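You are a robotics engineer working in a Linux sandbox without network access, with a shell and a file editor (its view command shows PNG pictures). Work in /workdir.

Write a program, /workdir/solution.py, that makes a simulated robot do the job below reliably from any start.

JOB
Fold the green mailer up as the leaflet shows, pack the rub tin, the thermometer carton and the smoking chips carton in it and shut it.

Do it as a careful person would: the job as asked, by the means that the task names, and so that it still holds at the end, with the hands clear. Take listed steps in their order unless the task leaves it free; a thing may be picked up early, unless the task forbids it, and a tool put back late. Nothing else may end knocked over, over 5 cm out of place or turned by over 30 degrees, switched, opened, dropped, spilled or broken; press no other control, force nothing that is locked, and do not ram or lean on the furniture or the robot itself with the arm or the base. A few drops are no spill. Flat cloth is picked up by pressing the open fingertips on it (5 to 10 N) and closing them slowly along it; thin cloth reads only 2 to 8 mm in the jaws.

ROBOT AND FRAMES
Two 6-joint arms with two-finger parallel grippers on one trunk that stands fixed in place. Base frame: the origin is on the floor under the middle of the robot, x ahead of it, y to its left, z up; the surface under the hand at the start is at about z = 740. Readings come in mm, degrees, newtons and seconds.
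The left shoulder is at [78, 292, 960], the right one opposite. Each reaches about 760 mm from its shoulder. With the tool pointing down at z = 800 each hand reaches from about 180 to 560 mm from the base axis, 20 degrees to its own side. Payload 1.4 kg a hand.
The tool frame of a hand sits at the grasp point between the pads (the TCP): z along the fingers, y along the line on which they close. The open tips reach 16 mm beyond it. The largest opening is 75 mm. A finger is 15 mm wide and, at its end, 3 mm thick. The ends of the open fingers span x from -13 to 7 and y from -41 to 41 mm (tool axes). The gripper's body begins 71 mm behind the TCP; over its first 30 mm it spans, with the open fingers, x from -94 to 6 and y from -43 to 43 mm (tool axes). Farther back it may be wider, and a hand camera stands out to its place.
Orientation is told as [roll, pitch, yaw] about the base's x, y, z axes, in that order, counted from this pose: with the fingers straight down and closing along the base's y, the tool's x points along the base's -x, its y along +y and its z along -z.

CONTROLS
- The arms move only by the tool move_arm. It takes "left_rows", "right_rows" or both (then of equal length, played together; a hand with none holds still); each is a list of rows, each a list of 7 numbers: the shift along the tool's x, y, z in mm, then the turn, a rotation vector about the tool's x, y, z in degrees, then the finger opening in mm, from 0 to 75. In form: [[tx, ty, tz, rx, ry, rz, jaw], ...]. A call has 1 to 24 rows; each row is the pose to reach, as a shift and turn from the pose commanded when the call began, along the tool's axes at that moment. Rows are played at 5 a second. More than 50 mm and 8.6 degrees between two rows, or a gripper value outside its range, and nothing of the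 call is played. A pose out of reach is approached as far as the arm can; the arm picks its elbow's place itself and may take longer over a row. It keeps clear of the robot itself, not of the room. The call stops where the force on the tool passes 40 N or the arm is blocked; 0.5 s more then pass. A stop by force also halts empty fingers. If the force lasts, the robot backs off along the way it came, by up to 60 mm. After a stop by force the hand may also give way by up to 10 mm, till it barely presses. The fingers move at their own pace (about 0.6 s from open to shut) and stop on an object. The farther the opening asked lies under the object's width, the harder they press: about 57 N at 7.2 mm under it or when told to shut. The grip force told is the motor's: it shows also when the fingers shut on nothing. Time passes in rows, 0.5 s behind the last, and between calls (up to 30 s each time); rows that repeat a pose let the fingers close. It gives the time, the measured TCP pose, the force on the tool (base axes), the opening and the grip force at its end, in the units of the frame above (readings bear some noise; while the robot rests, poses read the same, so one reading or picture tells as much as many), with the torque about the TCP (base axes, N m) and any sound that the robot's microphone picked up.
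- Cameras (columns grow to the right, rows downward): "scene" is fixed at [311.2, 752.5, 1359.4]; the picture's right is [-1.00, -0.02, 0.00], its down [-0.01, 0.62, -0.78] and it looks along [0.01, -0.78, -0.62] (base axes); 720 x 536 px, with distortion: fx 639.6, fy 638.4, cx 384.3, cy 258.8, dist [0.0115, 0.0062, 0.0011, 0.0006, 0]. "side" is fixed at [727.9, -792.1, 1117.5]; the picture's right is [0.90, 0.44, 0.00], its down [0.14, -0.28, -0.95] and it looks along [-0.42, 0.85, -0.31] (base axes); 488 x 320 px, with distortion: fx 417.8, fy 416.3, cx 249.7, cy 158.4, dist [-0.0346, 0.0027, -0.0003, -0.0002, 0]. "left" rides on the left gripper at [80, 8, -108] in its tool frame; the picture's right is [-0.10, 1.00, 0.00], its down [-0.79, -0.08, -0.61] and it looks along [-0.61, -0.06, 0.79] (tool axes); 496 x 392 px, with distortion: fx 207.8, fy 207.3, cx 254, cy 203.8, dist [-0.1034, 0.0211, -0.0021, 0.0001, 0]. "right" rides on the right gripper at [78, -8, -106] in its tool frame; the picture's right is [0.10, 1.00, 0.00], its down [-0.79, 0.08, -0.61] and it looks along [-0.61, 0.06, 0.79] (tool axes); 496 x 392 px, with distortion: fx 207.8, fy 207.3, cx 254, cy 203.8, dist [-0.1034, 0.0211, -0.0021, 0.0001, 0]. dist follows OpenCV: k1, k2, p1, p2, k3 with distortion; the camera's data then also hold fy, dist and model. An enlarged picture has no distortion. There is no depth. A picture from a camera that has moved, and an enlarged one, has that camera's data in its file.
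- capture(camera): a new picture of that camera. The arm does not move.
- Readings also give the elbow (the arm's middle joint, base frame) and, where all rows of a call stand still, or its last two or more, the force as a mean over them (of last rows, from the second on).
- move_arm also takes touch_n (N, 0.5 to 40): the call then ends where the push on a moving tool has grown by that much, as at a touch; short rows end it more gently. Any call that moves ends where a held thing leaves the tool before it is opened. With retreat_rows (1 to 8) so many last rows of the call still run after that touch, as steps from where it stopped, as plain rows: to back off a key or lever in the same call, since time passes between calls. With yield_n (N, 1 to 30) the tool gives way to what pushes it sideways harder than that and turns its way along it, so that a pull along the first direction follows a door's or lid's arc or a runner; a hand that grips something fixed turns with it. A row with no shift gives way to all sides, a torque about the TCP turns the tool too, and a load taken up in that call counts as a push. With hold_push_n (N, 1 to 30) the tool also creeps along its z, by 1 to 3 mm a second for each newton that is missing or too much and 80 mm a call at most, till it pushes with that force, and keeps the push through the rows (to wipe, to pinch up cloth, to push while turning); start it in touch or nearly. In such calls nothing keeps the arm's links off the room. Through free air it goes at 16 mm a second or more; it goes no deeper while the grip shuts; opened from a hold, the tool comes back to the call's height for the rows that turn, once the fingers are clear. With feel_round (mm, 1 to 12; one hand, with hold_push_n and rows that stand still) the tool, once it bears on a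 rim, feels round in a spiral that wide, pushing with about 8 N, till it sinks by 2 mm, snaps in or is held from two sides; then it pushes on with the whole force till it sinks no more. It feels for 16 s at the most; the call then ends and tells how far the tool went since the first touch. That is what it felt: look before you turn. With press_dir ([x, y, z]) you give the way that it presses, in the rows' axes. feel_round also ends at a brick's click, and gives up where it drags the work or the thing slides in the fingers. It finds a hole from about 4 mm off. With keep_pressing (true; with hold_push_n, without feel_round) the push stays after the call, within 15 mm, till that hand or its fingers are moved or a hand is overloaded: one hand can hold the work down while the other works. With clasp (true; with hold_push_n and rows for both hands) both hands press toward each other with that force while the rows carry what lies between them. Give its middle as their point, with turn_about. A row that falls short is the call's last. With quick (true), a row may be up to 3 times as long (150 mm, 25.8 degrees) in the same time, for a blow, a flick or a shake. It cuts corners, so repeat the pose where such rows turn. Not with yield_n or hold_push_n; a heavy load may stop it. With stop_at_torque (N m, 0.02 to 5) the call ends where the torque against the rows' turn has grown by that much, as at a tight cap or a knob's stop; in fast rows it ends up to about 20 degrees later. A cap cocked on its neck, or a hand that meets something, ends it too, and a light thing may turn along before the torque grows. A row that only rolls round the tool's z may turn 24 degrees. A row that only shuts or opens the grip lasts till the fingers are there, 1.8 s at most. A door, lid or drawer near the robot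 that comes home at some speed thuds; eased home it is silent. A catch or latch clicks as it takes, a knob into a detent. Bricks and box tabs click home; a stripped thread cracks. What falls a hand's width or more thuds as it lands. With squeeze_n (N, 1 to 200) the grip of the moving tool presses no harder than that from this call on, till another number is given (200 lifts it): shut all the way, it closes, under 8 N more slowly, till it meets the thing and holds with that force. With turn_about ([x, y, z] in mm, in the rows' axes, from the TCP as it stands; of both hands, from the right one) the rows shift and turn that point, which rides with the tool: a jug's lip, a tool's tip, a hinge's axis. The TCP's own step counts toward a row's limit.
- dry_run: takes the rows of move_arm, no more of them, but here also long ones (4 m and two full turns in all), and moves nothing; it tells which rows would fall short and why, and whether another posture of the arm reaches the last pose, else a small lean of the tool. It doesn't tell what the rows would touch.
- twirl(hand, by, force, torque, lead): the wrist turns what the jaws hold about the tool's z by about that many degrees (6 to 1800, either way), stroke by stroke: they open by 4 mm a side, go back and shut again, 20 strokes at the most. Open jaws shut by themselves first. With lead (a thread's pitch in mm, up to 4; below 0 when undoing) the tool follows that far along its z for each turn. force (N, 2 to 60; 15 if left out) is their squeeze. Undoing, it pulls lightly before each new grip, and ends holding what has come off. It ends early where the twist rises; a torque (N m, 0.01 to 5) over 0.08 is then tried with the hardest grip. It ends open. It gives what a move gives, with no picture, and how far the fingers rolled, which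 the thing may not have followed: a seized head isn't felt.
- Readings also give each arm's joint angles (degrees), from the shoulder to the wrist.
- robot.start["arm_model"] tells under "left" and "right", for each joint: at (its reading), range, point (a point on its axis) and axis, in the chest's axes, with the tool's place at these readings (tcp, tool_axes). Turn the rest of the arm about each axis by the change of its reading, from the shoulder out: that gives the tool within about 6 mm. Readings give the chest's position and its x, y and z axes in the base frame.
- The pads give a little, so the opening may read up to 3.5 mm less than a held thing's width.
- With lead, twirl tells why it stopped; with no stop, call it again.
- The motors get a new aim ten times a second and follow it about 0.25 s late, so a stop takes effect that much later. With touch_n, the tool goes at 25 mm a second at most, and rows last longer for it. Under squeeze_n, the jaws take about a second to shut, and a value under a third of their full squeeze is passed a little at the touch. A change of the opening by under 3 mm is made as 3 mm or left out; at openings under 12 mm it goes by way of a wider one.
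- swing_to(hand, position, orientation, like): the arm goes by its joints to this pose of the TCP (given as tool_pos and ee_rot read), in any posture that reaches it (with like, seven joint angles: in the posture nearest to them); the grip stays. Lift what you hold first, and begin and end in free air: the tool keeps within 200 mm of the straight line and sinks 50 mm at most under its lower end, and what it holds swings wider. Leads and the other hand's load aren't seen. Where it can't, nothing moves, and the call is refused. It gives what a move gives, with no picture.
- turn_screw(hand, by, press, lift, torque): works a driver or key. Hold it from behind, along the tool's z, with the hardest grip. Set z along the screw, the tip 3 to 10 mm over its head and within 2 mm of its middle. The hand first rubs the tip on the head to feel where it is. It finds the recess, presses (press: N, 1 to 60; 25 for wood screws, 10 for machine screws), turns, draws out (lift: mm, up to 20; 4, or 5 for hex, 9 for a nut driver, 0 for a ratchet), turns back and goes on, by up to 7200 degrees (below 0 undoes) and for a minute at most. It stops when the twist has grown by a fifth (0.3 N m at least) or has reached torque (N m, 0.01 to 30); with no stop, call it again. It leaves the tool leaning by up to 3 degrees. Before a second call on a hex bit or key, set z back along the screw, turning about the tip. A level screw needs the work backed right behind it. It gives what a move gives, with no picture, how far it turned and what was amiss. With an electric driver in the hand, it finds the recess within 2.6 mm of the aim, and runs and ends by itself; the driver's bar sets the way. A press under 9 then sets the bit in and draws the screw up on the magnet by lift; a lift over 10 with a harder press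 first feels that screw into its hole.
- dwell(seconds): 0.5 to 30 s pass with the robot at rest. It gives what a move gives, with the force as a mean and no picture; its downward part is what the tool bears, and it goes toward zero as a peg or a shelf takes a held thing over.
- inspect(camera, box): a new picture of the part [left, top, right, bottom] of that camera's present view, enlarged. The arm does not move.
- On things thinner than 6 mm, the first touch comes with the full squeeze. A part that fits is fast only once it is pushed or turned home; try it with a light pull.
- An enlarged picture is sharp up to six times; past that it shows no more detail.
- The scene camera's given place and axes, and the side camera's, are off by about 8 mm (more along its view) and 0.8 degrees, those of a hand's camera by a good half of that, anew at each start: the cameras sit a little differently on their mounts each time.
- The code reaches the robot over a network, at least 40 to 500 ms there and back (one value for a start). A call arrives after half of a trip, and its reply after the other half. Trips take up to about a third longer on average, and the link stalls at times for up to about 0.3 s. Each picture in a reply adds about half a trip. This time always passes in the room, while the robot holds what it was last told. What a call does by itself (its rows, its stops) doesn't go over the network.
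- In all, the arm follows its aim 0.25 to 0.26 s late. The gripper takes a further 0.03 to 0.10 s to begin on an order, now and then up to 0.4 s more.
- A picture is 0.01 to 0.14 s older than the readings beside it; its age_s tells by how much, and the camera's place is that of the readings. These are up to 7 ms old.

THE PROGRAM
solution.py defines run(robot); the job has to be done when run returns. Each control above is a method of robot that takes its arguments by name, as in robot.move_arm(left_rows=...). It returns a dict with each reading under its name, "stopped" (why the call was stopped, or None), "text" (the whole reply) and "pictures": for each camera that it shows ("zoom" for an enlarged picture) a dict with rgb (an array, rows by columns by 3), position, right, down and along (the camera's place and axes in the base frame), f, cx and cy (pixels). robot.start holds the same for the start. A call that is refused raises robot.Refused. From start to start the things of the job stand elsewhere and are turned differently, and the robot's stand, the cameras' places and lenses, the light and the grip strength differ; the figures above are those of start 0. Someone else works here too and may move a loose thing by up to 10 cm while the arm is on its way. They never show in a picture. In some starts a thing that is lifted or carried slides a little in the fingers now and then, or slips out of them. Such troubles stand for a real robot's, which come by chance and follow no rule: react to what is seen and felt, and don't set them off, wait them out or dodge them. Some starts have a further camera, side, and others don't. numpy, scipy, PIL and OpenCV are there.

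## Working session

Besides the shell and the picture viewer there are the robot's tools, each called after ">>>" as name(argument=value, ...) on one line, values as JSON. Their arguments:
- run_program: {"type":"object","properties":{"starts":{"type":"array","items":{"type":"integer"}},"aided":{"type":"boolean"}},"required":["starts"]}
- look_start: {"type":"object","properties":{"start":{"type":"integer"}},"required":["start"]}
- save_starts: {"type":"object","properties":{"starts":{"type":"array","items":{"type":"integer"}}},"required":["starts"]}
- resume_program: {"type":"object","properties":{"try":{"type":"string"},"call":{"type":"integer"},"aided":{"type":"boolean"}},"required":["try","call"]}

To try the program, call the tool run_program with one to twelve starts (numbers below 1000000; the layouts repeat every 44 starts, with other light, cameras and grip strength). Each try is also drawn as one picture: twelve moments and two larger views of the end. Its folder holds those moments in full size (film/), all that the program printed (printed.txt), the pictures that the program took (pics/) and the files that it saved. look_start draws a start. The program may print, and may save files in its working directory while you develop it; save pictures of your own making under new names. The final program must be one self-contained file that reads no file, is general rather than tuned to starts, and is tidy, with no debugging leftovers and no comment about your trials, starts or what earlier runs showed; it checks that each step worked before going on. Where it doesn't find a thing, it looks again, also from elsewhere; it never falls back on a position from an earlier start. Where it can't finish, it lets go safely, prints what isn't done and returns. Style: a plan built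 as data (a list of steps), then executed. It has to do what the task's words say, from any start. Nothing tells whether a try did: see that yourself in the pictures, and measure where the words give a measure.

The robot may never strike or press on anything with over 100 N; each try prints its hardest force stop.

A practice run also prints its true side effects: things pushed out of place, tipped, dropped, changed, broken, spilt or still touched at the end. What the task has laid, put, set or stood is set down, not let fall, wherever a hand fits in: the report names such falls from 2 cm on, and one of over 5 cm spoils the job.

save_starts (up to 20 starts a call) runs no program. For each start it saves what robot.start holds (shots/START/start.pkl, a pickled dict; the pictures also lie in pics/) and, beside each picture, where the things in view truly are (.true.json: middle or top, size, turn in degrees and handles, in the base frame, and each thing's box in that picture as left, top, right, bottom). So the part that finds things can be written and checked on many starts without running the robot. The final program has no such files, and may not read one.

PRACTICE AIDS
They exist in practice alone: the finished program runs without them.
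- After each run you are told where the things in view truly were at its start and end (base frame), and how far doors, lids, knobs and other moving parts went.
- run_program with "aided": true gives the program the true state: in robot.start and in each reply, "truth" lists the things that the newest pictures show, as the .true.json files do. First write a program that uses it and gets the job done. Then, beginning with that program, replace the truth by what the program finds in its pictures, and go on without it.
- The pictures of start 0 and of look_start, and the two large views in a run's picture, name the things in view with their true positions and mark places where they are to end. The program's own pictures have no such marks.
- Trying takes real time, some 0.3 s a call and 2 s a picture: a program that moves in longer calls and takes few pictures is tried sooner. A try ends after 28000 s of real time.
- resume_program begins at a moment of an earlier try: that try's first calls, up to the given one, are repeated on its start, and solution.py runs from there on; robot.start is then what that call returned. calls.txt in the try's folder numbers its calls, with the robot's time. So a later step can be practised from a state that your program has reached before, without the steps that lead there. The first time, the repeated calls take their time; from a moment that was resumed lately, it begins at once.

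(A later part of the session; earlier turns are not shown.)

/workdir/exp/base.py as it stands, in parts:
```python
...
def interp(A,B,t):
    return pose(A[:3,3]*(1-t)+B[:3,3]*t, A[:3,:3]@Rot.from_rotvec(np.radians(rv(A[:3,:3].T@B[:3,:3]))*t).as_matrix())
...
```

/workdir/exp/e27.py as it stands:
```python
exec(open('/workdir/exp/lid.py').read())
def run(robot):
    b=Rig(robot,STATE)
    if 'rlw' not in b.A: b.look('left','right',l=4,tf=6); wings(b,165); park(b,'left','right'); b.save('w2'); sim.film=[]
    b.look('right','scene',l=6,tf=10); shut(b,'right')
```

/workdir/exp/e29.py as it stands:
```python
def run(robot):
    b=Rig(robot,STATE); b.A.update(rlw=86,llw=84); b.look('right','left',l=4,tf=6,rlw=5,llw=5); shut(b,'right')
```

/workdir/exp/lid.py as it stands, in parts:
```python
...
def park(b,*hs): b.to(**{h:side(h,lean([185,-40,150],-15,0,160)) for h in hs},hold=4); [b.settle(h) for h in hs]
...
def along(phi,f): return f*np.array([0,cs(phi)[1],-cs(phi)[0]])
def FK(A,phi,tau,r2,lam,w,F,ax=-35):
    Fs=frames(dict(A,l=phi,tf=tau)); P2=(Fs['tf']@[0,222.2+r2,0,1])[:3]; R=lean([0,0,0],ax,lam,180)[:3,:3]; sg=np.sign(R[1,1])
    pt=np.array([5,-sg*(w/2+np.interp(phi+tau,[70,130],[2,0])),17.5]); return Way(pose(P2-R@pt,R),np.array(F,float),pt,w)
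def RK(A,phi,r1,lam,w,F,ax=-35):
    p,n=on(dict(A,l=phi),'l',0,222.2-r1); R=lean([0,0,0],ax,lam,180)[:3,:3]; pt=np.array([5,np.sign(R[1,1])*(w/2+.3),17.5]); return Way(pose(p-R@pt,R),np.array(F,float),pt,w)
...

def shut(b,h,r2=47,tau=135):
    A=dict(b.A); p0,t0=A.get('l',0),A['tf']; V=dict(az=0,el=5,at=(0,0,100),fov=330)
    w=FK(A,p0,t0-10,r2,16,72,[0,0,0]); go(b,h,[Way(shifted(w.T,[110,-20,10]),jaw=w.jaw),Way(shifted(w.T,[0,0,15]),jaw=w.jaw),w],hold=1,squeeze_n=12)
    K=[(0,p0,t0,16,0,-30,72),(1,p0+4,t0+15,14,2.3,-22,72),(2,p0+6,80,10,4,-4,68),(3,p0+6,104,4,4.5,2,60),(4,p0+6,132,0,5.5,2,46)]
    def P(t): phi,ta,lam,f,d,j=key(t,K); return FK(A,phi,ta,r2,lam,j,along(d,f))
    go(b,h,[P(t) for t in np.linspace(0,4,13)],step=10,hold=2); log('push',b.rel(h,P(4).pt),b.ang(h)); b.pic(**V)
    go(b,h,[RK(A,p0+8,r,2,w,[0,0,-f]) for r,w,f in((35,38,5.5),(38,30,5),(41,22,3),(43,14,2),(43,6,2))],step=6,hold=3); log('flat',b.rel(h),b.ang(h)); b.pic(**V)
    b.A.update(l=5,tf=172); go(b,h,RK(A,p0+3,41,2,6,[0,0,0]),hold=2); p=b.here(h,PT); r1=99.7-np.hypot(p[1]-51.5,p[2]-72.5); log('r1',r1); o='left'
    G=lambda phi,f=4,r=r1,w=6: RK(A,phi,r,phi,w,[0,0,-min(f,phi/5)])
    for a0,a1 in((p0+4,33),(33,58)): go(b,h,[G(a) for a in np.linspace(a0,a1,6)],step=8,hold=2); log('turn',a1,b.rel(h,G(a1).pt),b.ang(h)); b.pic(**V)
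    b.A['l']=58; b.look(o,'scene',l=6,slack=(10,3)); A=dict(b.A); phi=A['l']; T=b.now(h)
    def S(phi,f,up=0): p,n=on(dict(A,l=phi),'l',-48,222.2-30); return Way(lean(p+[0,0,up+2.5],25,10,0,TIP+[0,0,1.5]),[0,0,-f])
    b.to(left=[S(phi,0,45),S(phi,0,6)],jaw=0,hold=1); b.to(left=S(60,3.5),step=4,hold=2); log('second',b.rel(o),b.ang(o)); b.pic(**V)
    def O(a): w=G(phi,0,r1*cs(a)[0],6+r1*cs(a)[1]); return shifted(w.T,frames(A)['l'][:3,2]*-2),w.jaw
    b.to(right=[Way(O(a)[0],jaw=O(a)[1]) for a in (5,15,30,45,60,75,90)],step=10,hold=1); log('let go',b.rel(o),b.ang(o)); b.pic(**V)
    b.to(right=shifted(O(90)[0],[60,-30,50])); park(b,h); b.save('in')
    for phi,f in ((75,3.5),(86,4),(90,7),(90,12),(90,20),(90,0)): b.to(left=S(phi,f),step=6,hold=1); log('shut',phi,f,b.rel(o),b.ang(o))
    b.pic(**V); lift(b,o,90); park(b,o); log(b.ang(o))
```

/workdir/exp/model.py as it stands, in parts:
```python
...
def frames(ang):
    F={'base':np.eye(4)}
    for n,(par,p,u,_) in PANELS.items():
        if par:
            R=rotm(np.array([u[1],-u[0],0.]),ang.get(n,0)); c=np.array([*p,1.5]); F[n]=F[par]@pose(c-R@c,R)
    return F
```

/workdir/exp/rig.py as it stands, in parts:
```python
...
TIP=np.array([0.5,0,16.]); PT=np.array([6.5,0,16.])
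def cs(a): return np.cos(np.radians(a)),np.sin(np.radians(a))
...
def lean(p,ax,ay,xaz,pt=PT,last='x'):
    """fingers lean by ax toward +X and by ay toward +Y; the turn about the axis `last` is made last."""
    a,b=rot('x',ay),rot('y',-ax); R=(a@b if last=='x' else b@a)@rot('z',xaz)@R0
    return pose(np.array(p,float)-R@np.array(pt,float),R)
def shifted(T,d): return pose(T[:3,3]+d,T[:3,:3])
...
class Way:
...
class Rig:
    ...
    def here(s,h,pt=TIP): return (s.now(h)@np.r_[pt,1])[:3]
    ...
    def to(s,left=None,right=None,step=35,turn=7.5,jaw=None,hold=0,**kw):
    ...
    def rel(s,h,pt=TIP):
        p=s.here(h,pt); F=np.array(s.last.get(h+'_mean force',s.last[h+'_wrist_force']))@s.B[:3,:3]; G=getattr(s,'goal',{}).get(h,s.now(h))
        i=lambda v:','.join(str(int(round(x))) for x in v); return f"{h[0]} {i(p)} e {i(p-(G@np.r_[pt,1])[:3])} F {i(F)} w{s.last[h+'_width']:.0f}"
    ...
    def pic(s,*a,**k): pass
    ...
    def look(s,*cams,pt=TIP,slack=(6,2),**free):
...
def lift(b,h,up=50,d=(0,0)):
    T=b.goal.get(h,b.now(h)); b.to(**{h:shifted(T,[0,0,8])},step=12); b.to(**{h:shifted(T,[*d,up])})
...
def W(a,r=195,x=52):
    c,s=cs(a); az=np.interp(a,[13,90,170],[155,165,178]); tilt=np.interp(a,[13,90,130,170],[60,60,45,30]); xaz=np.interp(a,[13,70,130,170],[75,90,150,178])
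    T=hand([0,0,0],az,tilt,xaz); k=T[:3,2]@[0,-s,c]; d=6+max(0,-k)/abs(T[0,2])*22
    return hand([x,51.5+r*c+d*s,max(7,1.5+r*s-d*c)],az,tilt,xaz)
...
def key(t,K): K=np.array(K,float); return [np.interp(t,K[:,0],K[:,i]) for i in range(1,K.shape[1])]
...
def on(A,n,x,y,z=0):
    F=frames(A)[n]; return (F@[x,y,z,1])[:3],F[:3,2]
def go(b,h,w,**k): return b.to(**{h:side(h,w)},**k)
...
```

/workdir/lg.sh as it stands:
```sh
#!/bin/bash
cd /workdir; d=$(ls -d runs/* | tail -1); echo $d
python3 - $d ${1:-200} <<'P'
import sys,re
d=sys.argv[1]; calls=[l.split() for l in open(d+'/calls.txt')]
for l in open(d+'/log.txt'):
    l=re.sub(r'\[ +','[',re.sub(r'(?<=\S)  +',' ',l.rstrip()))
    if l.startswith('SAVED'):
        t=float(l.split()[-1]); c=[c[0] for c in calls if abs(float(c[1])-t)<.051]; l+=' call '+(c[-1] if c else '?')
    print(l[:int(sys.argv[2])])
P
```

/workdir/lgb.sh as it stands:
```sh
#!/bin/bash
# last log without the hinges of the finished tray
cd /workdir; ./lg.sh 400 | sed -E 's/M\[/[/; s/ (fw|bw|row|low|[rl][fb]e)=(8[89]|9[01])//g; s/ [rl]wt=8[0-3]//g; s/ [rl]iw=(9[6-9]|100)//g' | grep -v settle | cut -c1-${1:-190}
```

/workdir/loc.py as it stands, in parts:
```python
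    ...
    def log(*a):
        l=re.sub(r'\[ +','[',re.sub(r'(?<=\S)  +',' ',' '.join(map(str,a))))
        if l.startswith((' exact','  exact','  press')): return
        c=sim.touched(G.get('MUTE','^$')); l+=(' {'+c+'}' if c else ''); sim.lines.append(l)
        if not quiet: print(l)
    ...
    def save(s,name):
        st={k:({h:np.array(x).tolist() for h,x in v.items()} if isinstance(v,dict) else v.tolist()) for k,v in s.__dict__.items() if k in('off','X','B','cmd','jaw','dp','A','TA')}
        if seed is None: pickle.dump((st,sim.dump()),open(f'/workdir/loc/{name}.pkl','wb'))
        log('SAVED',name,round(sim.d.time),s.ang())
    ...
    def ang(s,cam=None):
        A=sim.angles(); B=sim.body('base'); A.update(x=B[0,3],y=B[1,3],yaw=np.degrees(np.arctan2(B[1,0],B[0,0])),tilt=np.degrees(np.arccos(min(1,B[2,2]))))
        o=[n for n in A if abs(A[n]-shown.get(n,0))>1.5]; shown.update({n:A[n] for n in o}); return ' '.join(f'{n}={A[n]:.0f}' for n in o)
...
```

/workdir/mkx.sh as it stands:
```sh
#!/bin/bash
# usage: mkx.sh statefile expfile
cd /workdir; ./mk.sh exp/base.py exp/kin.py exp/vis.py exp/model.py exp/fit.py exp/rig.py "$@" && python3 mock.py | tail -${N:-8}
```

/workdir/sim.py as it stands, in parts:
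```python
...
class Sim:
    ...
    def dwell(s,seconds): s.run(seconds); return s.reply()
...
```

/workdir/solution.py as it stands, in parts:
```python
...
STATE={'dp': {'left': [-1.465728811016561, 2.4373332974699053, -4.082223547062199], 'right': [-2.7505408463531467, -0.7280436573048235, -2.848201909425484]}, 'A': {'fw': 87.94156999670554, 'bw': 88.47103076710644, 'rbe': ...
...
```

View /workdir/v/a.png

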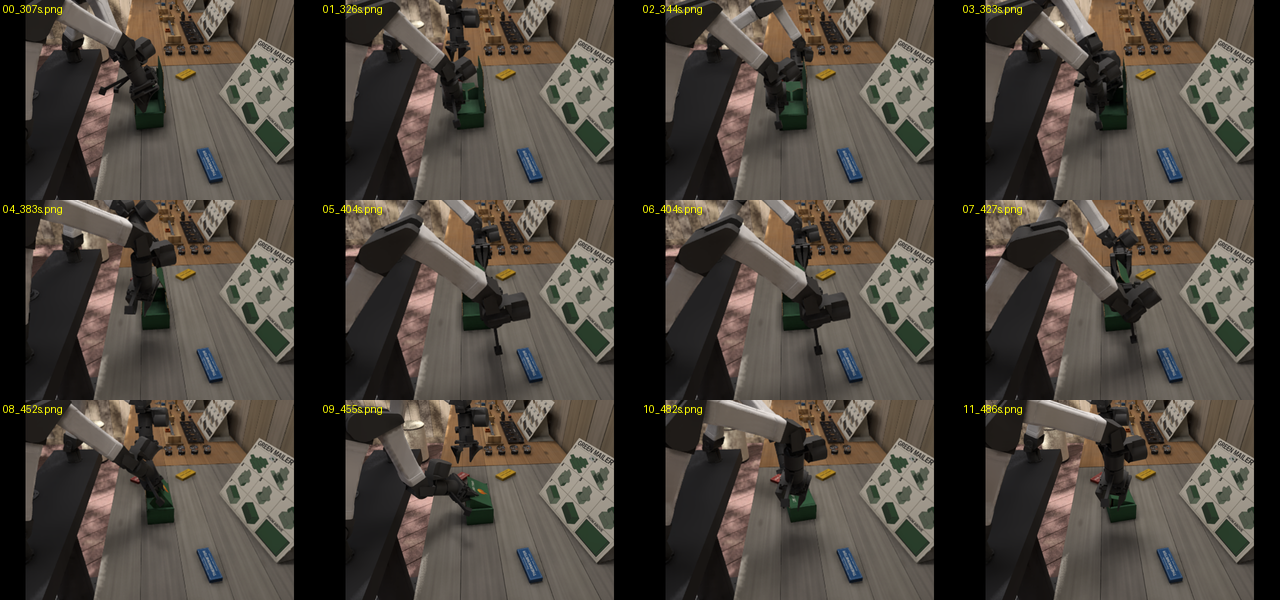

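```bash
cd /workdir && python3 - <<'E'
s=open('exp/lid.py').read()
s=s.replace("Way(shifted(w.T,[110,-20,10]),jaw=w.jaw),Way(shifted(w.T,[0,0,15]),jaw=w.jaw),w],hold=1,squeeze_n=12)","Way(shifted(w.T,[110,0,35]),jaw=w.jaw),Way(shifted(w.T,[0,3,25]),jaw=w.jaw),w],hold=1,squeeze_n=12); log('near',b.ang(h))")
s=s.replace("((35,38,5.5),(38,30,5),(41,22,3),(43,14,2),(43,6,2))","((35,38,5.5),(38,W0,4))").replace("tau=135)","W0=30)")
s=s.replace("b.A.update(l=5,tf=172); go(b,h,RK(A,p0+3,41,2,6,[0,0,0]),hold=2)","b.A.update(l=5,tf=146); go(b,h,RK(A,p0+3,38,2,W0,[0,0,-1]),hold=2)").replace("r=r1,w=6:","r=r1,w=W0:")
s=s.replace("def O(a): w=G(phi,0,r1*cs(a)[0],6+r1*cs(a)[1])","def O(a): r=np.hypot(r1,W0-3); w=G(phi,0,r*cs(a)[0],3+r*cs(a)[1])").replace("for a in (5,15,30,45,60,75,90)]","for a in (45,60,75,90)]")
s=s.replace("log('shut',phi,f,b.rel(o),b.ang(o))","log('shut',phi,f,b.rel(o),b.ang(o)); f==20 and b.r.dwell(seconds=20)")
open('exp/lid.py','w').write(s)
E
sed -i "s/; f==20 and b.r.dwell(seconds=20)/; f==20 and b.r.dwell(seconds=20)/" exp/lid.py; python3 loc.py w2 exp/e27.py | cut -c1-150; ./mkx.sh runs/041_start16/w2.state exp/lid.py exp/e29.py
```

```text
near fw=89 bw=89 tf=37 rfe=90 rbe=90 rlw=89 row=90 rwt=90 riw=90 lfe=90 lbe=90 llw=89 low=90 lwt=90 liw=90 x=427 y=5 yaw=-90
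push r 1,2,136 e 1,-8,-2 F 1,-4,6 w46 l=11 tf=129 {Rtip+|tf:6}
flat r -1,24,137 e 2,-7,0 F 2,-3,5 w30 bw=91 l=9 tf=140 {Rtip+|tf:6 Rtip-|l:3}
r1 30.720192364858164 {Rtip-|l:3 Rtip+|tf:5}
turn 33 r 2,12,129 e 2,-6,-3 F 1,-2,7 w30 l=32 {Rtip-|l:3 Rtip+|tf:5}
turn 58 r 2,-8,105 e 2,-4,-6 F 1,-1,5 w31 l=59 tf=138 x=429 {Rtip-|l:8 Rtip+|tf:5}
second l -51,-13,108 e -3,-7,-6 F 0,0,3 w0 l=65 tf=135 {Rtip-|l:9 Rtip+|tf:4 Ltip-|l:2 rub|tf:1}
let go l -52,-10,109 e -4,-3,-5 F 0,0,3 w-0 tf=107 x=437 y=7 yaw=-87 {Ltip-|l:11 Rtip-|l:9 Rtip+|tf:5 rub|tf:3 fw|tf:2}
  settle right [0.1 -0.1 -0.1] [0.2 0. -0.2] {fw|tf:2 Ltip-|l:3}
SAVED in 28 x=435
shut 75 3.5 l -53,-19,93 e -4,-5,-4 F 0,0,4 w0 l=77 tf=100 y=8 {fw|tf:3 Ltip-|l:4}
shut 86 4 l -53,-24,78 e -5,-7,-6 F 0,0,3 w0 l=89 tf=91 x=432 {fw|tf:2 Ltip-|l:3}
shut 90 7 l -54,-25,73 e -5,-7,-6 F 0,0,7 w-0 l=91 tf=89 {fw|tf:3 Ltip-|l:8}
shut 90 12 l -54,-22,71 e -5,-5,-8 F 0,0,11 w-0 x=435 y=7 {fw|tf:4 Ltip-|l:13}
shut 90 20 l -54,-17,68 e -5,0,-11 F 1,1,16 w-0 x=443 y=4 {fw|tf:4 Ltip-|l:19}
shut 90 0 l -50,-18,79 e -1,0,0 F -1,0,0 w0 l=89 tf=91 x=434 y=11 {fw|tf:3 Ltip-|l:20 liw|llw:.2 riw|rlw:.3}
  settle left [0.4 0.2 -0.1] [-0.1 0. 0.1] {fw|tf:2 Ltip-|l:.8 riw|rlw:.2}
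l=83 tf=96 x=430
real 27 sim 64
mock ok
```

>>> resume_program(try="041_start16", call=286, aided=true)

```text
start 16: the program ran to its end; ended at 506 s after 39 calls; force stops 0; side effects: none; picture: runs/043_start16/film.png
truly, at the start (base frame, mm): green mailer middle [384.0, 6.0, 741.0], turned -92.0 degrees; rub tin middle [377.0, 312.0, 748.0], turned 58.0 degrees; green mailer inside top [388.0, 6.0, 743.0], turned -92.0 degrees; thermometer carton middle [599.0, -280.0, 748.0], turned 98.0 degrees; smoking chips carton middle [612.0, 310.0, 748.0], turned -140.0 degrees; green mailer left wall top middle [391.0, 174.0, 741.0], turned to -0.0 degrees (shut 90.0, open 0.0); green mailer left outer wall middle [389.0, 135.0, 741.0], turned to -0.0 degrees (shut 90.0, open 0.0); green mailer left inner wall middle [393.0, 212.0, 741.0], turned to -0.0 degrees (shut 90.0, open 0.0); green mailer left front ear middle [303.0, 123.0, 741.0], turned to -0.0 degrees (shut 90.0, open 0.0); green mailer right front ear middle [294.0, -103.0, 741.0], turned to -0.0 degrees (shut 90.0, open 0.0); green mailer left back ear middle [474.0, 116.0, 741.0], turned to 0.0 degrees (shut 90.0, open 0.0); green mailer front wall middle [297.0, 10.0, 741.0], turned to 0.0 degrees (shut 90.0, open 0.0); green mailer right outer wall middle [379.0, -122.0, 741.0], turned to -0.0 degrees (shut 90.0, open 0.0); green mailer right wall top middle [377.0, -161.0, 741.0], turned to -0.0 degrees (shut 90.0, open 0.0); green mailer back wall middle [471.0, 3.0, 741.0], turned to -0.0 degrees (shut 90.0, open 0.0); green mailer right inner wall middle [376.0, -199.0, 741.0], turned to -0.0 degrees (shut 90.0, open 0.0)
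truly, at the end (base frame, mm): green mailer middle [430.0, -18.0, 741.0], turned -86.0 degrees; rub tin middle [368.0, 296.0, 748.0], turned 52.0 degrees; thermometer carton middle [599.0, -280.0, 748.0], turned 98.0 degrees; smoking chips carton middle [612.0, 310.0, 748.0], turned -140.0 degrees; green mailer left wall top middle [423.0, 72.0, 813.0], turned to 81.0 degrees (shut 90.0, open 0.0); green mailer right wall top middle [437.0, -108.0, 813.0], turned to 81.8 degrees (shut 90.0, open 0.0); green mailer left lid wing middle [420.0, 64.0, 798.0], turned to 89.0 degrees (shut 90.0, open 0.0); green mailer right lid wing middle [433.0, -101.0, 798.0], turned to 89.0 degrees (shut 90.0, open 0.0); green mailer left outer wall middle [423.0, 75.0, 777.0], turned to 89.7 degrees (shut 90.0, open 0.0); green mailer right outer wall middle [437.0, -111.0, 777.0], turned to 89.7 degrees (shut 90.0, open 0.0); green mailer right inner wall middle [437.0, -104.0, 779.0], turned to 97.5 degrees (shut 90.0, open 0.0); green mailer lid middle [432.0, -18.0, 824.0], turned to 75.7 degrees (shut 90.0, open 0.0); green mailer tuck flap middle [383.0, -22.0, 803.0], turned to 101.4 degrees (shut 90.0, open 0.0); green mailer front wall middle [378.0, -22.0, 777.0], turned to 89.3 degrees (shut 90.0, open 0.0); green mailer back wall middle [481.0, -14.0, 777.0], turned to 91.1 degrees (shut 90.0, open 0.0)
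truly, parts that move: green mailer left wall top turns from 90 (shut) to 0 (open) degrees: -0 at the start, -0 to 81 on the way, 81 at the end; green mailer left outer wall turns from 90 (shut) to 0 (open) degrees: -0 at the start, -0 to 89.7 on the way, 89.7 at the end; green mailer left inner wall turns from 90 (shut) to 0 (open) degrees: -0 at the start, -0 to 98.4 on the way, 98.3 at the end; green mailer left front ear turns from 90 (shut) to 0 (open) degrees: -0 at the start, -0 to 89.5 on the way, 89.5 at the end; green mailer right front ear turns from 90 (shut) to 0 (open) degrees: -0 at the start, -0 to 89.5 on the way, 89.5 at the end; green mailer left back ear turns from 90 (shut) to 0 (open) degrees: 0 at the start, 0 to 0 on the way, 0 at the end; green mailer front wall turns from 90 (shut) to 0 (open) degrees: 0 at the start, 0 to 89.5 on the way, 89.3 at the end; green mailer right outer wall turns from 90 (shut) to 0 (open) degrees: -0 at the start, -0 to 89.7 on the way, 89.7 at the end
```

```bash
cd /workdir && ./lgb.sh
```

```text
runs/043_start16
  look ('right', 'left') 498 876 dB [9.2 -6.9] 2.7 l=5~1 tf=40~5 rlw=86~4 llw=85~4 [-0.5 0.3 1. ] [-1.1 0.9 1.3] | [450, -12, 741] y-87 t0 rlw=86 llw=83 tf=35
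near [450, -12, 741] y-87 t0 tf=35 llw=83 rlw=86
push r 2,-1,121 e 2,-8,-14 F 0,-1,3 w46 [451, -12, 741] y-87 t0 tf=136 l=13 rlw=86 llw=83
flat r 1,20,120 e 4,-7,-17 F 1,-3,1 w30 [439, -16, 741] y-87 t0 tf=153 l=8 rlw=86 llw=83
r1 42.79945709032152
turn 33 r 3,26,112 e 3,1,-9 F -1,4,3 w30 [443, -16, 741] y-87 t0 tf=156 l=28 rlw=87 llw=87
turn 58 r 3,6,99 e 3,-1,-6 F 0,0,6 w28 [438, -16, 741] y-86 t0 tf=156 l=56 rlw=89 llw=89
  look ('left', 'scene') 521 873 dB [-7.6 -4.9] 0.5 l=57~1 [0.4 0.5 1.4] [0.5 -3. 4.9] | [438, -16, 741] y-86 t0 tf=154 l=55 rlw=89 llw=89
second l -52,-8,111 e -3,-3,-3 F 1,1,3 w0 [438, -16, 741] y-86 t0 tf=155 l=61 llw=89 rlw=89
let go l -52,-7,112 e -3,-1,-2 F 0,0,2 w0 [433, -19, 741] y-86 t0 tf=109 llw=89 l=58 rlw=89
SAVED in t 467.2 call 308
shut 75 3.5 l -50,-7,99 e -1,6,2 F 1,2,3 w0 [433, -19, 741] y-86 t0 llw=89 l=69 tf=105 rlw=89
shut 86 4 l -50,-11,87 e -1,5,2 F -1,-1,4 w0 [433, -19, 741] y-86 t0 llw=89 l=82 tf=97 rlw=89
shut 90 7 l -51,-14,77 e -3,3,-3 F 0,1,5 w0 [431, -18, 741] y-86 t0 llw=89 l=92 tf=92 rlw=89
shut 90 12 l -53,-15,75 e -4,1,-4 F 0,-1,12 w0 [431, -18, 741] y-86 t0 llw=89 l=92 tf=92 rlw=89
shut 90 20 l -55,-17,73 e -7,-1,-7 F 0,-1,20 w0 [431, -18, 741] y-86 t0 llw=89 l=92 tf=92 rlw=89
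shut 90 0 l -51,-14,79 e -2,2,-1 F 0,1,0 w0 [430, -18, 741] y-86 t0 llw=89 l=91 tf=92 rlw=89
[430, -18, 741] y-86 t0 llw=89 rlw=89 l=76 tf=101
```

```bash
cd /workdir
cat > exp/e30.py <<'E'
DIG=1
def run(robot):
    b=Rig(robot,STATE); o='left'; b.look('right',l=3,tf=3); A=dict(b.A)
    def S(phi,f,up=0,r=30,x=-48): p,n=on(dict(A,l=phi),'l',x,222.2-r); return Way(lean(p+[0,0,up+2.5],25,10,0,TIP+[0,0,1.5]),[0,0,-f])
    for T,f,r in ((0,8,30),(0,8,30),(30,8,30),(120,8,30),(5,30,6),(5,30,92)):
        b.to(left=[S(70,0,12,r,-20),S(75,3,0,r,-20),S(90,6,0,r,-20),S(90,f,0,r,-20)] if r<50 else [S(70,0,25,r,-20),S(90,0,4,r,-20),S(90,f,0,r,-20)],step=10,hold=1); a=b.ang(o)
        for k in range(int(np.ceil(T/30))): b.r.dwell(seconds=min(30,T))
        b.to(left=[S(90,2,0,r,-20),S(75,0,0,r,-20),S(60,0,20,r,-20)],step=8,hold=3); log(T,f,r,a,'|',b.ang(o))
    b.r.dwell(seconds=30); log(b.ang(o))
E
./mkx.sh runs/043_start16/in.state exp/lid.py exp/e30.py
```

```text
mock ok
```

>>> resume_program(try="043_start16", call=308, aided=true)

```text
start 16: the program ran to its end; ended at 721 s after 38 calls; force stops 0; side effects: none; picture: runs/044_start16/film.png
truly, at the start (base frame, mm): green mailer middle [384.0, 6.0, 741.0], turned -92.0 degrees; rub tin middle [377.0, 312.0, 748.0], turned 58.0 degrees; green mailer inside top [388.0, 6.0, 743.0], turned -92.0 degrees; thermometer carton middle [599.0, -280.0, 748.0], turned 98.0 degrees; smoking chips carton middle [612.0, 310.0, 748.0], turned -140.0 degrees; green mailer left wall top middle [391.0, 174.0, 741.0], turned to -0.0 degrees (shut 90.0, open 0.0); green mailer left outer wall middle [389.0, 135.0, 741.0], turned to -0.0 degrees (shut 90.0, open 0.0); green mailer left inner wall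 middle [393.0, 212.0, 741.0], turned to -0.0 degrees (shut 90.0, open 0.0); green mailer left front ear middle [303.0, 123.0, 741.0], turned to -0.0 degrees (shut 90.0, open 0.0); green mailer right front ear middle [294.0, -103.0, 741.0], turned to -0.0 degrees (shut 90.0, open 0.0); green mailer left back ear middle [474.0, 116.0, 741.0], turned to 0.0 degrees (shut 90.0, open 0.0); green mailer front wall middle [297.0, 10.0, 741.0], turned to 0.0 degrees (shut 90.0, open 0.0); green mailer right outer wall middle [379.0, -122.0, 741.0], turned to -0.0 degrees (shut 90.0, open 0.0); green mailer right wall top middle [377.0, -161.0, 741.0], turned to -0.0 degrees (shut 90.0, open 0.0); green mailer back wall middle [471.0, 3.0, 741.0], turned to -0.0 degrees (shut 90.0, open 0.0); green mailer right inner wall middle [376.0, -199.0, 741.0], turned to -0.0 degrees (shut 90.0, open 0.0)
truly, at the end (base frame, mm): green mailer middle [361.0, -47.0, 741.0], turned -71.0 degrees; rub tin middle [368.0, 296.0, 748.0], turned 52.0 degrees; green mailer inside top [365.0, -45.0, 743.0], turned -71.0 degrees; thermometer carton middle [599.0, -280.0, 748.0], turned 98.0 degrees; smoking chips carton middle [612.0, 310.0, 748.0], turned -140.0 degrees; green mailer back wall middle [409.0, -30.0, 777.0], turned to 91.1 degrees (shut 90.0, open 0.0); green mailer right wall top middle [390.0, -132.0, 813.0], turned to 81.9 degrees (shut 90.0, open 0.0); green mailer right lid wing middle [383.0, -127.0, 819.0], turned to 88.6 degrees (shut 90.0, open 0.0); green mailer lid middle [370.0, -44.0, 841.0], turned to 53.9 degrees (shut 90.0, open 0.0); green mailer left back ear middle [359.0, 48.0, 775.0], turned to 89.5 degrees (shut 90.0, open 0.0); green mailer right outer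 wall middle [391.0, -135.0, 777.0], turned to 89.7 degrees (shut 90.0, open 0.0); green mailer right inner wall middle [389.0, -128.0, 779.0], turned to 97.5 degrees (shut 90.0, open 0.0); green mailer left lid wing middle [330.0, 30.0, 819.0], turned to 88.6 degrees (shut 90.0, open 0.0); green mailer left wall top middle [332.0, 39.0, 813.0], turned to 81.0 degrees (shut 90.0, open 0.0); green mailer left inner wall middle [334.0, 35.0, 779.0], turned to 98.3 degrees (shut 90.0, open 0.0); green mailer left outer wall middle [331.0, 42.0, 777.0], turned to 89.7 degrees (shut 90.0, open 0.0)
truly, parts that move: green mailer left wall top turns from 90 (shut) to 0 (open) degrees: -0 at the start, -0 to 81 on the way, 81 at the end; green mailer left outer wall turns from 90 (shut) to 0 (open) degrees: -0 at the start, -0 to 89.7 on the way, 89.7 at the end; green mailer left inner wall turns from 90 (shut) to 0 (open) degrees: -0 at the start, -0 to 98.4 on the way, 98.3 at the end; green mailer left front ear turns from 90 (shut) to 0 (open) degrees: -0 at the start, -0 to 89.5 on the way, 89.5 at the end; green mailer right front ear turns from 90 (shut) to 0 (open) degrees: -0 at the start, -0 to -0 on the way, -0 at the end; green mailer left back ear turns from 90 (shut) to 0 (open) degrees: 0 at the start, 0 to 89.5 on the way, 89.5 at the end; green mailer front wall turns from 90 (shut) to 0 (open) degrees: 0 at the start, 0 to 91.1 on the way, 90.9 at the end; green mailer right outer wall turns from 90 (shut) to 0 (open) degrees: -0 at the start, -0 to 89.7 on the way, 89.7 at the end
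```

```bash
cd /workdir && ./lg.sh 500 | sed -E 's/ (row|low|[rl][fb]e|[rl]wt|[rl]iw|[rl]lw)=[0-9.]+//g'
```

```text
runs/044_start16
  look ('right',) 232 473 dB [-5.4 -1.3] -0.2 l=60~2 tf=146~3 [0.9 0.2 2. ] | M[433, -19, 741] y-86 t0 l=57.7 tf=108.6 fw=89.4 bw=91.1
0 8 30 M[419, -32, 741] y-84 t0 l=83.9 bw=91.1 tf=69.1 fw=91.1 | M[413, -33, 741] y-82 t0 l=48.2 tf=73.9 bw=91.1 fw=90.9
0 8 30 M[413, -33, 741] y-82 t0 l=84.1 bw=91.1 fw=91.1 tf=68.3 | M[411, -36, 741] y-82 t0 l=51.2 tf=73.9 bw=91.1 fw=90.9
30 8 30 M[411, -36, 741] y-82 t0 l=84.2 bw=91.1 fw=91.1 tf=67.7 | M[410, -37, 741] y-81 t0 l=53.7 tf=73.8 bw=91.1 fw=91.0
120 8 30 M[410, -37, 741] y-81 t0 l=84.1 bw=91.1 fw=91.1 tf=68.2 | M[410, -40, 741] y-81 t0 l=54.0 tf=73.8 bw=91.1 fw=91.0
5 30 6 M[409, -39, 741] y-81 t0 l=87.0 fw=91.1 tf=38.0 bw=91.1 | M[409, -41, 741] y-81 t0 l=55.7 tf=54.8 bw=91.1 fw=90.9
5 30 92 M[361, -47, 741] y-71 t0 bw=91.1 l=53.9 | M[361, -47, 741] y-71 t0 bw=91.1 l=53.9
M[361, -47, 741] y-71 t0 bw=91.1 l=53.9
```

```bash
cd /workdir
python3 - <<'E'
s=open('exp/lid.py').read().split('def shut(')[0]
s+='''def shut(b,h,r2=47,W0=41,D=22.5):
    A=dict(b.A); p0,t0=A.get('l',0),A['tf']; V=dict(az=0,el=5,at=(0,0,100),fov=330); o='left'
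    w=FK(A,p0,t0-12,r2,16,72,[0,0,0]); go(b,h,[Way(shifted(w.T,[110,0,35]),jaw=w.jaw),Way(shifted(w.T,[0,3,25]),jaw=w.jaw),w],hold=1,squeeze_n=15); log('near',b.ang(h))
    K=[(0,p0,t0,16,0,-30,72),(1,p0+4,t0+15,14,2,-22,72),(2,p0+6,80,10,3,-4,68),(3,p0+6,104,6,3,2,60)]
    def P(t): phi,ta,lam,f,d,j=key(t,K); return FK(A,phi,ta,r2,lam,j,along(d,f))
    go(b,h,[P(t) for t in np.linspace(0,3,10)],step=10,hold=2); log('push',b.rel(h,P(3).pt),b.ang(h)); b.pic(**V)
    def depth(w): p=b.here(h,w.pt); return 99.7-np.hypot(p[1]-51.5,p[2]-72.5)
    d=D-6; W=lambda d,w: RK(A,p0+7,d,p0+7,w,[0,0,-3])
    go(b,h,[W(d-4,52),W(d,W0+4)],step=5,hold=2)
    for k in range(4):
        e=D-depth(W(d,W0+4)); log('depth',d,e,b.ang(h))
        if abs(e)<1.5: break
        d+=np.clip(e,-6,6); go(b,h,W(d,W0+4),hold=2,step=4)
    go(b,h,W(d,W0),hold=2); b.A.update(l=p0+7,tf=120); b.look(o,'scene',l=5,tf=8); log('wedge',b.rel(h,W(d,W0).pt)); b.pic(**V)
    G=lambda phi,f=4,r=d,w=W0: RK(A,phi,r,phi,w,[0,0,-f])
    for a0,a1 in((p0+7,33),(33,57)): go(b,h,[G(a,np.interp(a,[10,25],[3,4])) for a in np.linspace(a0,a1,6)],step=8,hold=2); log('turn',a1,b.rel(h,G(a1).pt),b.ang(h)); b.pic(**V)
    b.A['l']=56; b.look(o,'scene',l=6,tf=8,slack=(10,3)); A=dict(b.A); phi=A['l']
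    def S(phi,f,up=0): p,n=on(dict(A,l=phi),'l',-48,222.2-30); return Way(lean(p+[0,0,up+2.5],25,10,0,TIP+[0,0,1.5]),[0,0,-f])
    b.to(left=[S(phi,0,45),S(phi,0,6)],jaw=0,hold=1); b.to(left=S(61,4),step=4,hold=2); log('second',b.rel(o),b.ang(o)); b.pic(**V)
    def O(r,w): w=G(phi,0,r,w); return Way(shifted(w.T,frames(A)['l'][:3,2]*-2),jaw=w.jaw)
    b.to(right=[O(14,W0+3),O(4,W0+5),O(-12,W0+5)],step=8,hold=1); log('let go',b.rel(o),b.ang(o)); b.pic(**V)
    b.to(right=shifted(O(-12,50).T,[60,-30,50])); park(b,h); b.save('in')
    for phi,f in ((75,4),(86,5),(90,10),(90,0)): b.to(left=S(phi,f),step=6,hold=1); log('shut',phi,f,b.rel(o),b.ang(o)); f==10 and b.r.dwell(seconds=25)
    b.pic(**V); lift(b,o,90); park(b,o); log(b.ang(o)); b.r.dwell(seconds=30); log(b.ang(o))
'''
open('exp/lid.py','w').write(s)
E
python3 loc.py w2 exp/e27.py | cut -c1-150; ./mkx.sh runs/041_start16/w2.state exp/lid.py exp/e29.py
```

```text
near fw=89 bw=89 tf=37 rfe=90 rbe=90 rlw=89 row=90 rwt=90 riw=90 lfe=90 lbe=90 llw=89 low=90 lwt=90 liw=90 x=427 y=5 yaw=-90
push r 1,-8,160 e 1,-6,2 F 2,-3,4 w60 l=9 tf=96 {Rtip+|tf:6}
depth 16.5 6.995517156290603 bw=90 l=11 tf=105 {Rtip+|tf:6}
depth 22.5 2.4746627849840195 tf=111 {Rtip+|tf:6}
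depth 24.97466278498402 0.4301653171951756 tf=114 {Rtip+|tf:6}
wedge r 1,39,148 e 1,-8,1 F 2,-3,5 w41 {Rtip+|tf:5}
turn 33 r 1,2,125 e 1,-13,-12 F 0,-1,5 w41 l=43 tf=117 {Rtip+|tf:6 Rtip-|l:6}
turn 57 r 2,-15,102 e 2,-7,-13 F 0,-1,4 w41 l=65 {Rtip-|l:6 Rtip+|tf:5 Rtip+|fw:3}
second l -50,-13,108 e -1,-6,-5 F 0,-2,3 w-0 x=429 y=3 {Rtip+|fw:4 Rtip-|l:4 Rtip+|tf:4 Ltip-|l:3}
let go l -51,-11,109 e -2,-4,-3 F 0,-1,4 w0 fw=85 tf=103 {Rtip+|fw:5 Ltip-|l:6 Rtip-|l:4 Rtip+|tf:4 fw|tf:3}
  settle right [0.1 -0.1 -0.2] [0.2 0. -0.2] {fw|tf:3 Ltip-|l:4 riw|rlw:.2}
SAVED in 30 x=428 y=5
shut 75 4 l -52,-20,92 e -4,-6,-5 F 0,0,4 w0 l=78 tf=98 {fw|tf:5 Ltip-|l:4 riw|rlw:.4}
shut 86 5 l -54,-26,75 e -5,-9,-9 F 0,0,3 w0 l=91 tf=88 x=424 y=7 {fw|tf:4 Ltip-|l:3 liw|llw:.3 riw|rlw:.4}
shut 90 10 l -54,-25,72 e -6,-8,-7 F 0,0,10 w-0 x=426 {fw|tf:4 Ltip-|l:12 liw|llw:.2}
shut 90 0 l -50,-18,77 e -2,-1,-2 F 0,0,-1 w0 x=423 y=5 yaw=-93 {fw|tf:4 Ltip-|l:14 liw|llw:.2 riw|rlw:.2}
  settle left [0.4 0.2 -0. ] [-0.1 0. 0.1] {fw|tf:2}
x=418
x=379 y=13 yaw=-97 {fw|tf:2}
real 41 sim 95
mock ok
```

>>> resume_program(try="041_start16", call=286, aided=true)

```text
start 16: the program ran to its end; ended at 537 s after 39 calls; force stops 0; side effects: none; picture: runs/045_start16/film.png
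truly, at the start (base frame, mm): green mailer middle [384.0, 6.0, 741.0], turned -92.0 degrees; rub tin middle [377.0, 312.0, 748.0], turned 58.0 degrees; green mailer inside top [388.0, 6.0, 743.0], turned -92.0 degrees; thermometer carton middle [599.0, -280.0, 748.0], turned 98.0 degrees; smoking chips carton middle [612.0, 310.0, 748.0], turned -140.0 degrees; green mailer left wall top middle [391.0, 174.0, 741.0], turned to -0.0 degrees (shut 90.0, open 0.0); green mailer left outer wall middle [389.0, 135.0, 741.0], turned to -0.0 degrees (shut 90.0, open 0.0); green mailer left inner wall middle [393.0, 212.0, 741.0], turned to -0.0 degrees (shut 90.0, open 0.0); green mailer left front ear middle [303.0, 123.0, 741.0], turned to -0.0 degrees (shut 90.0, open 0.0); green mailer right front ear middle [294.0, -103.0, 741.0], turned to -0.0 degrees (shut 90.0, open 0.0); green mailer left back ear middle [474.0, 116.0, 741.0], turned to 0.0 degrees (shut 90.0, open 0.0); green mailer front wall middle [297.0, 10.0, 741.0], turned to 0.0 degrees (shut 90.0, open 0.0); green mailer right outer wall middle [379.0, -122.0, 741.0], turned to -0.0 degrees (shut 90.0, open 0.0); green mailer right wall top middle [377.0, -161.0, 741.0], turned to -0.0 degrees (shut 90.0, open 0.0); green mailer back wall middle [471.0, 3.0, 741.0], turned to -0.0 degrees (shut 90.0, open 0.0); green mailer right inner wall middle [376.0, -199.0, 741.0], turned to -0.0 degrees (shut 90.0, open 0.0)
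truly, at the end (base frame, mm): rub tin middle [368.0, 296.0, 748.0], turned 52.0 degrees; thermometer carton middle [599.0, -280.0, 748.0], turned 98.0 degrees; smoking chips carton middle [612.0, 310.0, 748.0], turned -140.0 degrees; green mailer left wall top middle [445.0, 80.0, 813.0], turned to 81.0 degrees (shut 90.0, open 0.0); green mailer right wall top middle [469.0, -98.0, 813.0], turned to 81.8 degrees (shut 90.0, open 0.0); green mailer left outer wall middle [445.0, 84.0, 777.0], turned to 89.7 degrees (shut 90.0, open 0.0); green mailer left lid wing middle [449.0, 73.0, 784.0], turned to 89.2 degrees (shut 90.0, open 0.0); green mailer left inner wall middle [446.0, 77.0, 779.0], turned to 98.3 degrees (shut 90.0, open 0.0); green mailer right outer wall middle [469.0, -102.0, 777.0], turned to 89.7 degrees (shut 90.0, open 0.0); green mailer right lid wing middle [470.0, -90.0, 784.0], turned to 89.2 degrees (shut 90.0, open 0.0); green mailer right inner wall middle [468.0, -95.0, 779.0], turned to 97.5 degrees (shut 90.0, open 0.0); green mailer lid middle [457.0, -9.0, 810.0], turned to 91.5 degrees (shut 90.0, open 0.0); green mailer front wall middle [406.0, -16.0, 777.0], turned to 89.3 degrees (shut 90.0, open 0.0); green mailer tuck flap middle [409.0, -15.0, 776.0], turned to 88.1 degrees (shut 90.0, open 0.0); green mailer back wall middle [507.0, -2.0, 777.0], turned to 91.1 degrees (shut 90.0, open 0.0)
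truly, parts that move: green mailer left wall top turns from 90 (shut) to 0 (open) degrees: -0 at the start, -0 to 81 on the way, 81 at the end; green mailer left outer wall turns from 90 (shut) to 0 (open) degrees: -0 at the start, -0 to 89.7 on the way, 89.7 at the end; green mailer left inner wall turns from 90 (shut) to 0 (open) degrees: -0 at the start, -0 to 98.4 on the way, 98.3 at the end; green mailer left front ear turns from 90 (shut) to 0 (open) degrees: -0 at the start, -0 to 89.5 on the way, 89.5 at the end; green mailer right front ear turns from 90 (shut) to 0 (open) degrees: -0 at the start, -0 to 89.5 on the way, 89.5 at the end; green mailer left back ear turns from 90 (shut) to 0 (open) degrees: 0 at the start, 0 to 0 on the way, 0 at the end; green mailer front wall turns from 90 (shut) to 0 (open) degrees: 0 at the start, 0 to 89.9 on the way, 89.3 at the end; green mailer right outer wall turns from 90 (shut) to 0 (open) degrees: -0 at the start, -0 to 89.7 on the way, 89.7 at the end
```

```bash
cd /workdir && ./lgb.sh
```

```text
runs/045_start16
  look ('right', 'left') 498 876 dB [9.2 -6.9] 2.7 l=5~1 tf=40~5 rlw=86~4 llw=85~4 [-0.5 0.3 1. ] [-1.1 0.9 1.3] | [450, -12, 741] y-87 t0 rlw=86 llw=83 tf=35
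near [450, -12, 741] y-87 t0 tf=35 llw=83 rlw=86
push r 0,-11,155 e 0,-4,1 F 1,-3,4 w61 [449, -12, 741] y-87 t0 tf=99 l=17 rlw=86 llw=83
depth 16.5 1.3159020982138685 [453, -12, 741] y-87 t0 tf=110 l=18 rlw=86 llw=83
  look ('left', 'scene') 498 933 dB [2.2 -0.4] -1.4 l=21~1 tf=116~2 [0.2 0.2 1.1] [-9.1 -1.9 3.9] | [452, -12, 741] y-87 t0 tf=114 l=18 rlw=86 llw=83
wedge r 0,29,147 e 0,-11,-7 F 2,-4,2 w40
turn 33 r 0,10,135 e 0,-1,-9 F -1,3,3 w40 [452, -13, 741] y-87 t0 tf=122 l=34 rlw=88 llw=88
turn 57 r 2,-20,105 e 2,-6,-16 F -1,1,3 w40 [452, -13, 744] y-87 t3 tf=112 l=67 rlw=89 llw=89
  look ('left', 'scene') 550 935 dB [1.1 -1.9] 1.3 l=69~1 tf=116~8 [0. 0.4 0.5] [-1.2 -5. 4.6] | [452, -13, 744] y-87 t3 tf=112 l=67 rlw=89 llw=89
second l -54,-14,102 e -6,-8,-11 F -1,-2,0 w0 [452, -12, 742] y-85 t0 tf=104 l=71 llw=89 rlw=89
let go l -55,-13,102 e -6,-7,-11 F -1,-3,1 w0 [458, -10, 741] y-83 t0 tf=104 llw=89 l=72 rlw=89
SAVED in t 468.0 call 310
shut 75 4 l -54,-17,90 e -5,-4,-7 F 1,1,2 w0 [458, -9, 741] y-83 t0 llw=89 l=81 tf=98 rlw=89
shut 86 5 l -54,-19,79 e -5,-3,-6 F 0,1,4 w0 [458, -9, 741] y-83 t0 llw=89 l=90 tf=90 rlw=89
shut 90 10 l -56,-20,76 e -7,-3,-4 F 0,1,11 w0 [457, -9, 741] y-82 t0 llw=89 l=92 tf=88 rlw=89
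shut 90 0 l -53,-17,78 e -4,-1,-1 F 0,-1,0 w0 [457, -9, 741] y-82 t0 llw=89 l=92 tf=88 rlw=89
[457, -9, 741] y-82 t0 llw=89 rlw=89 l=92
[457, -9, 741] y-82 t0 llw=89 rlw=89 l=92
```

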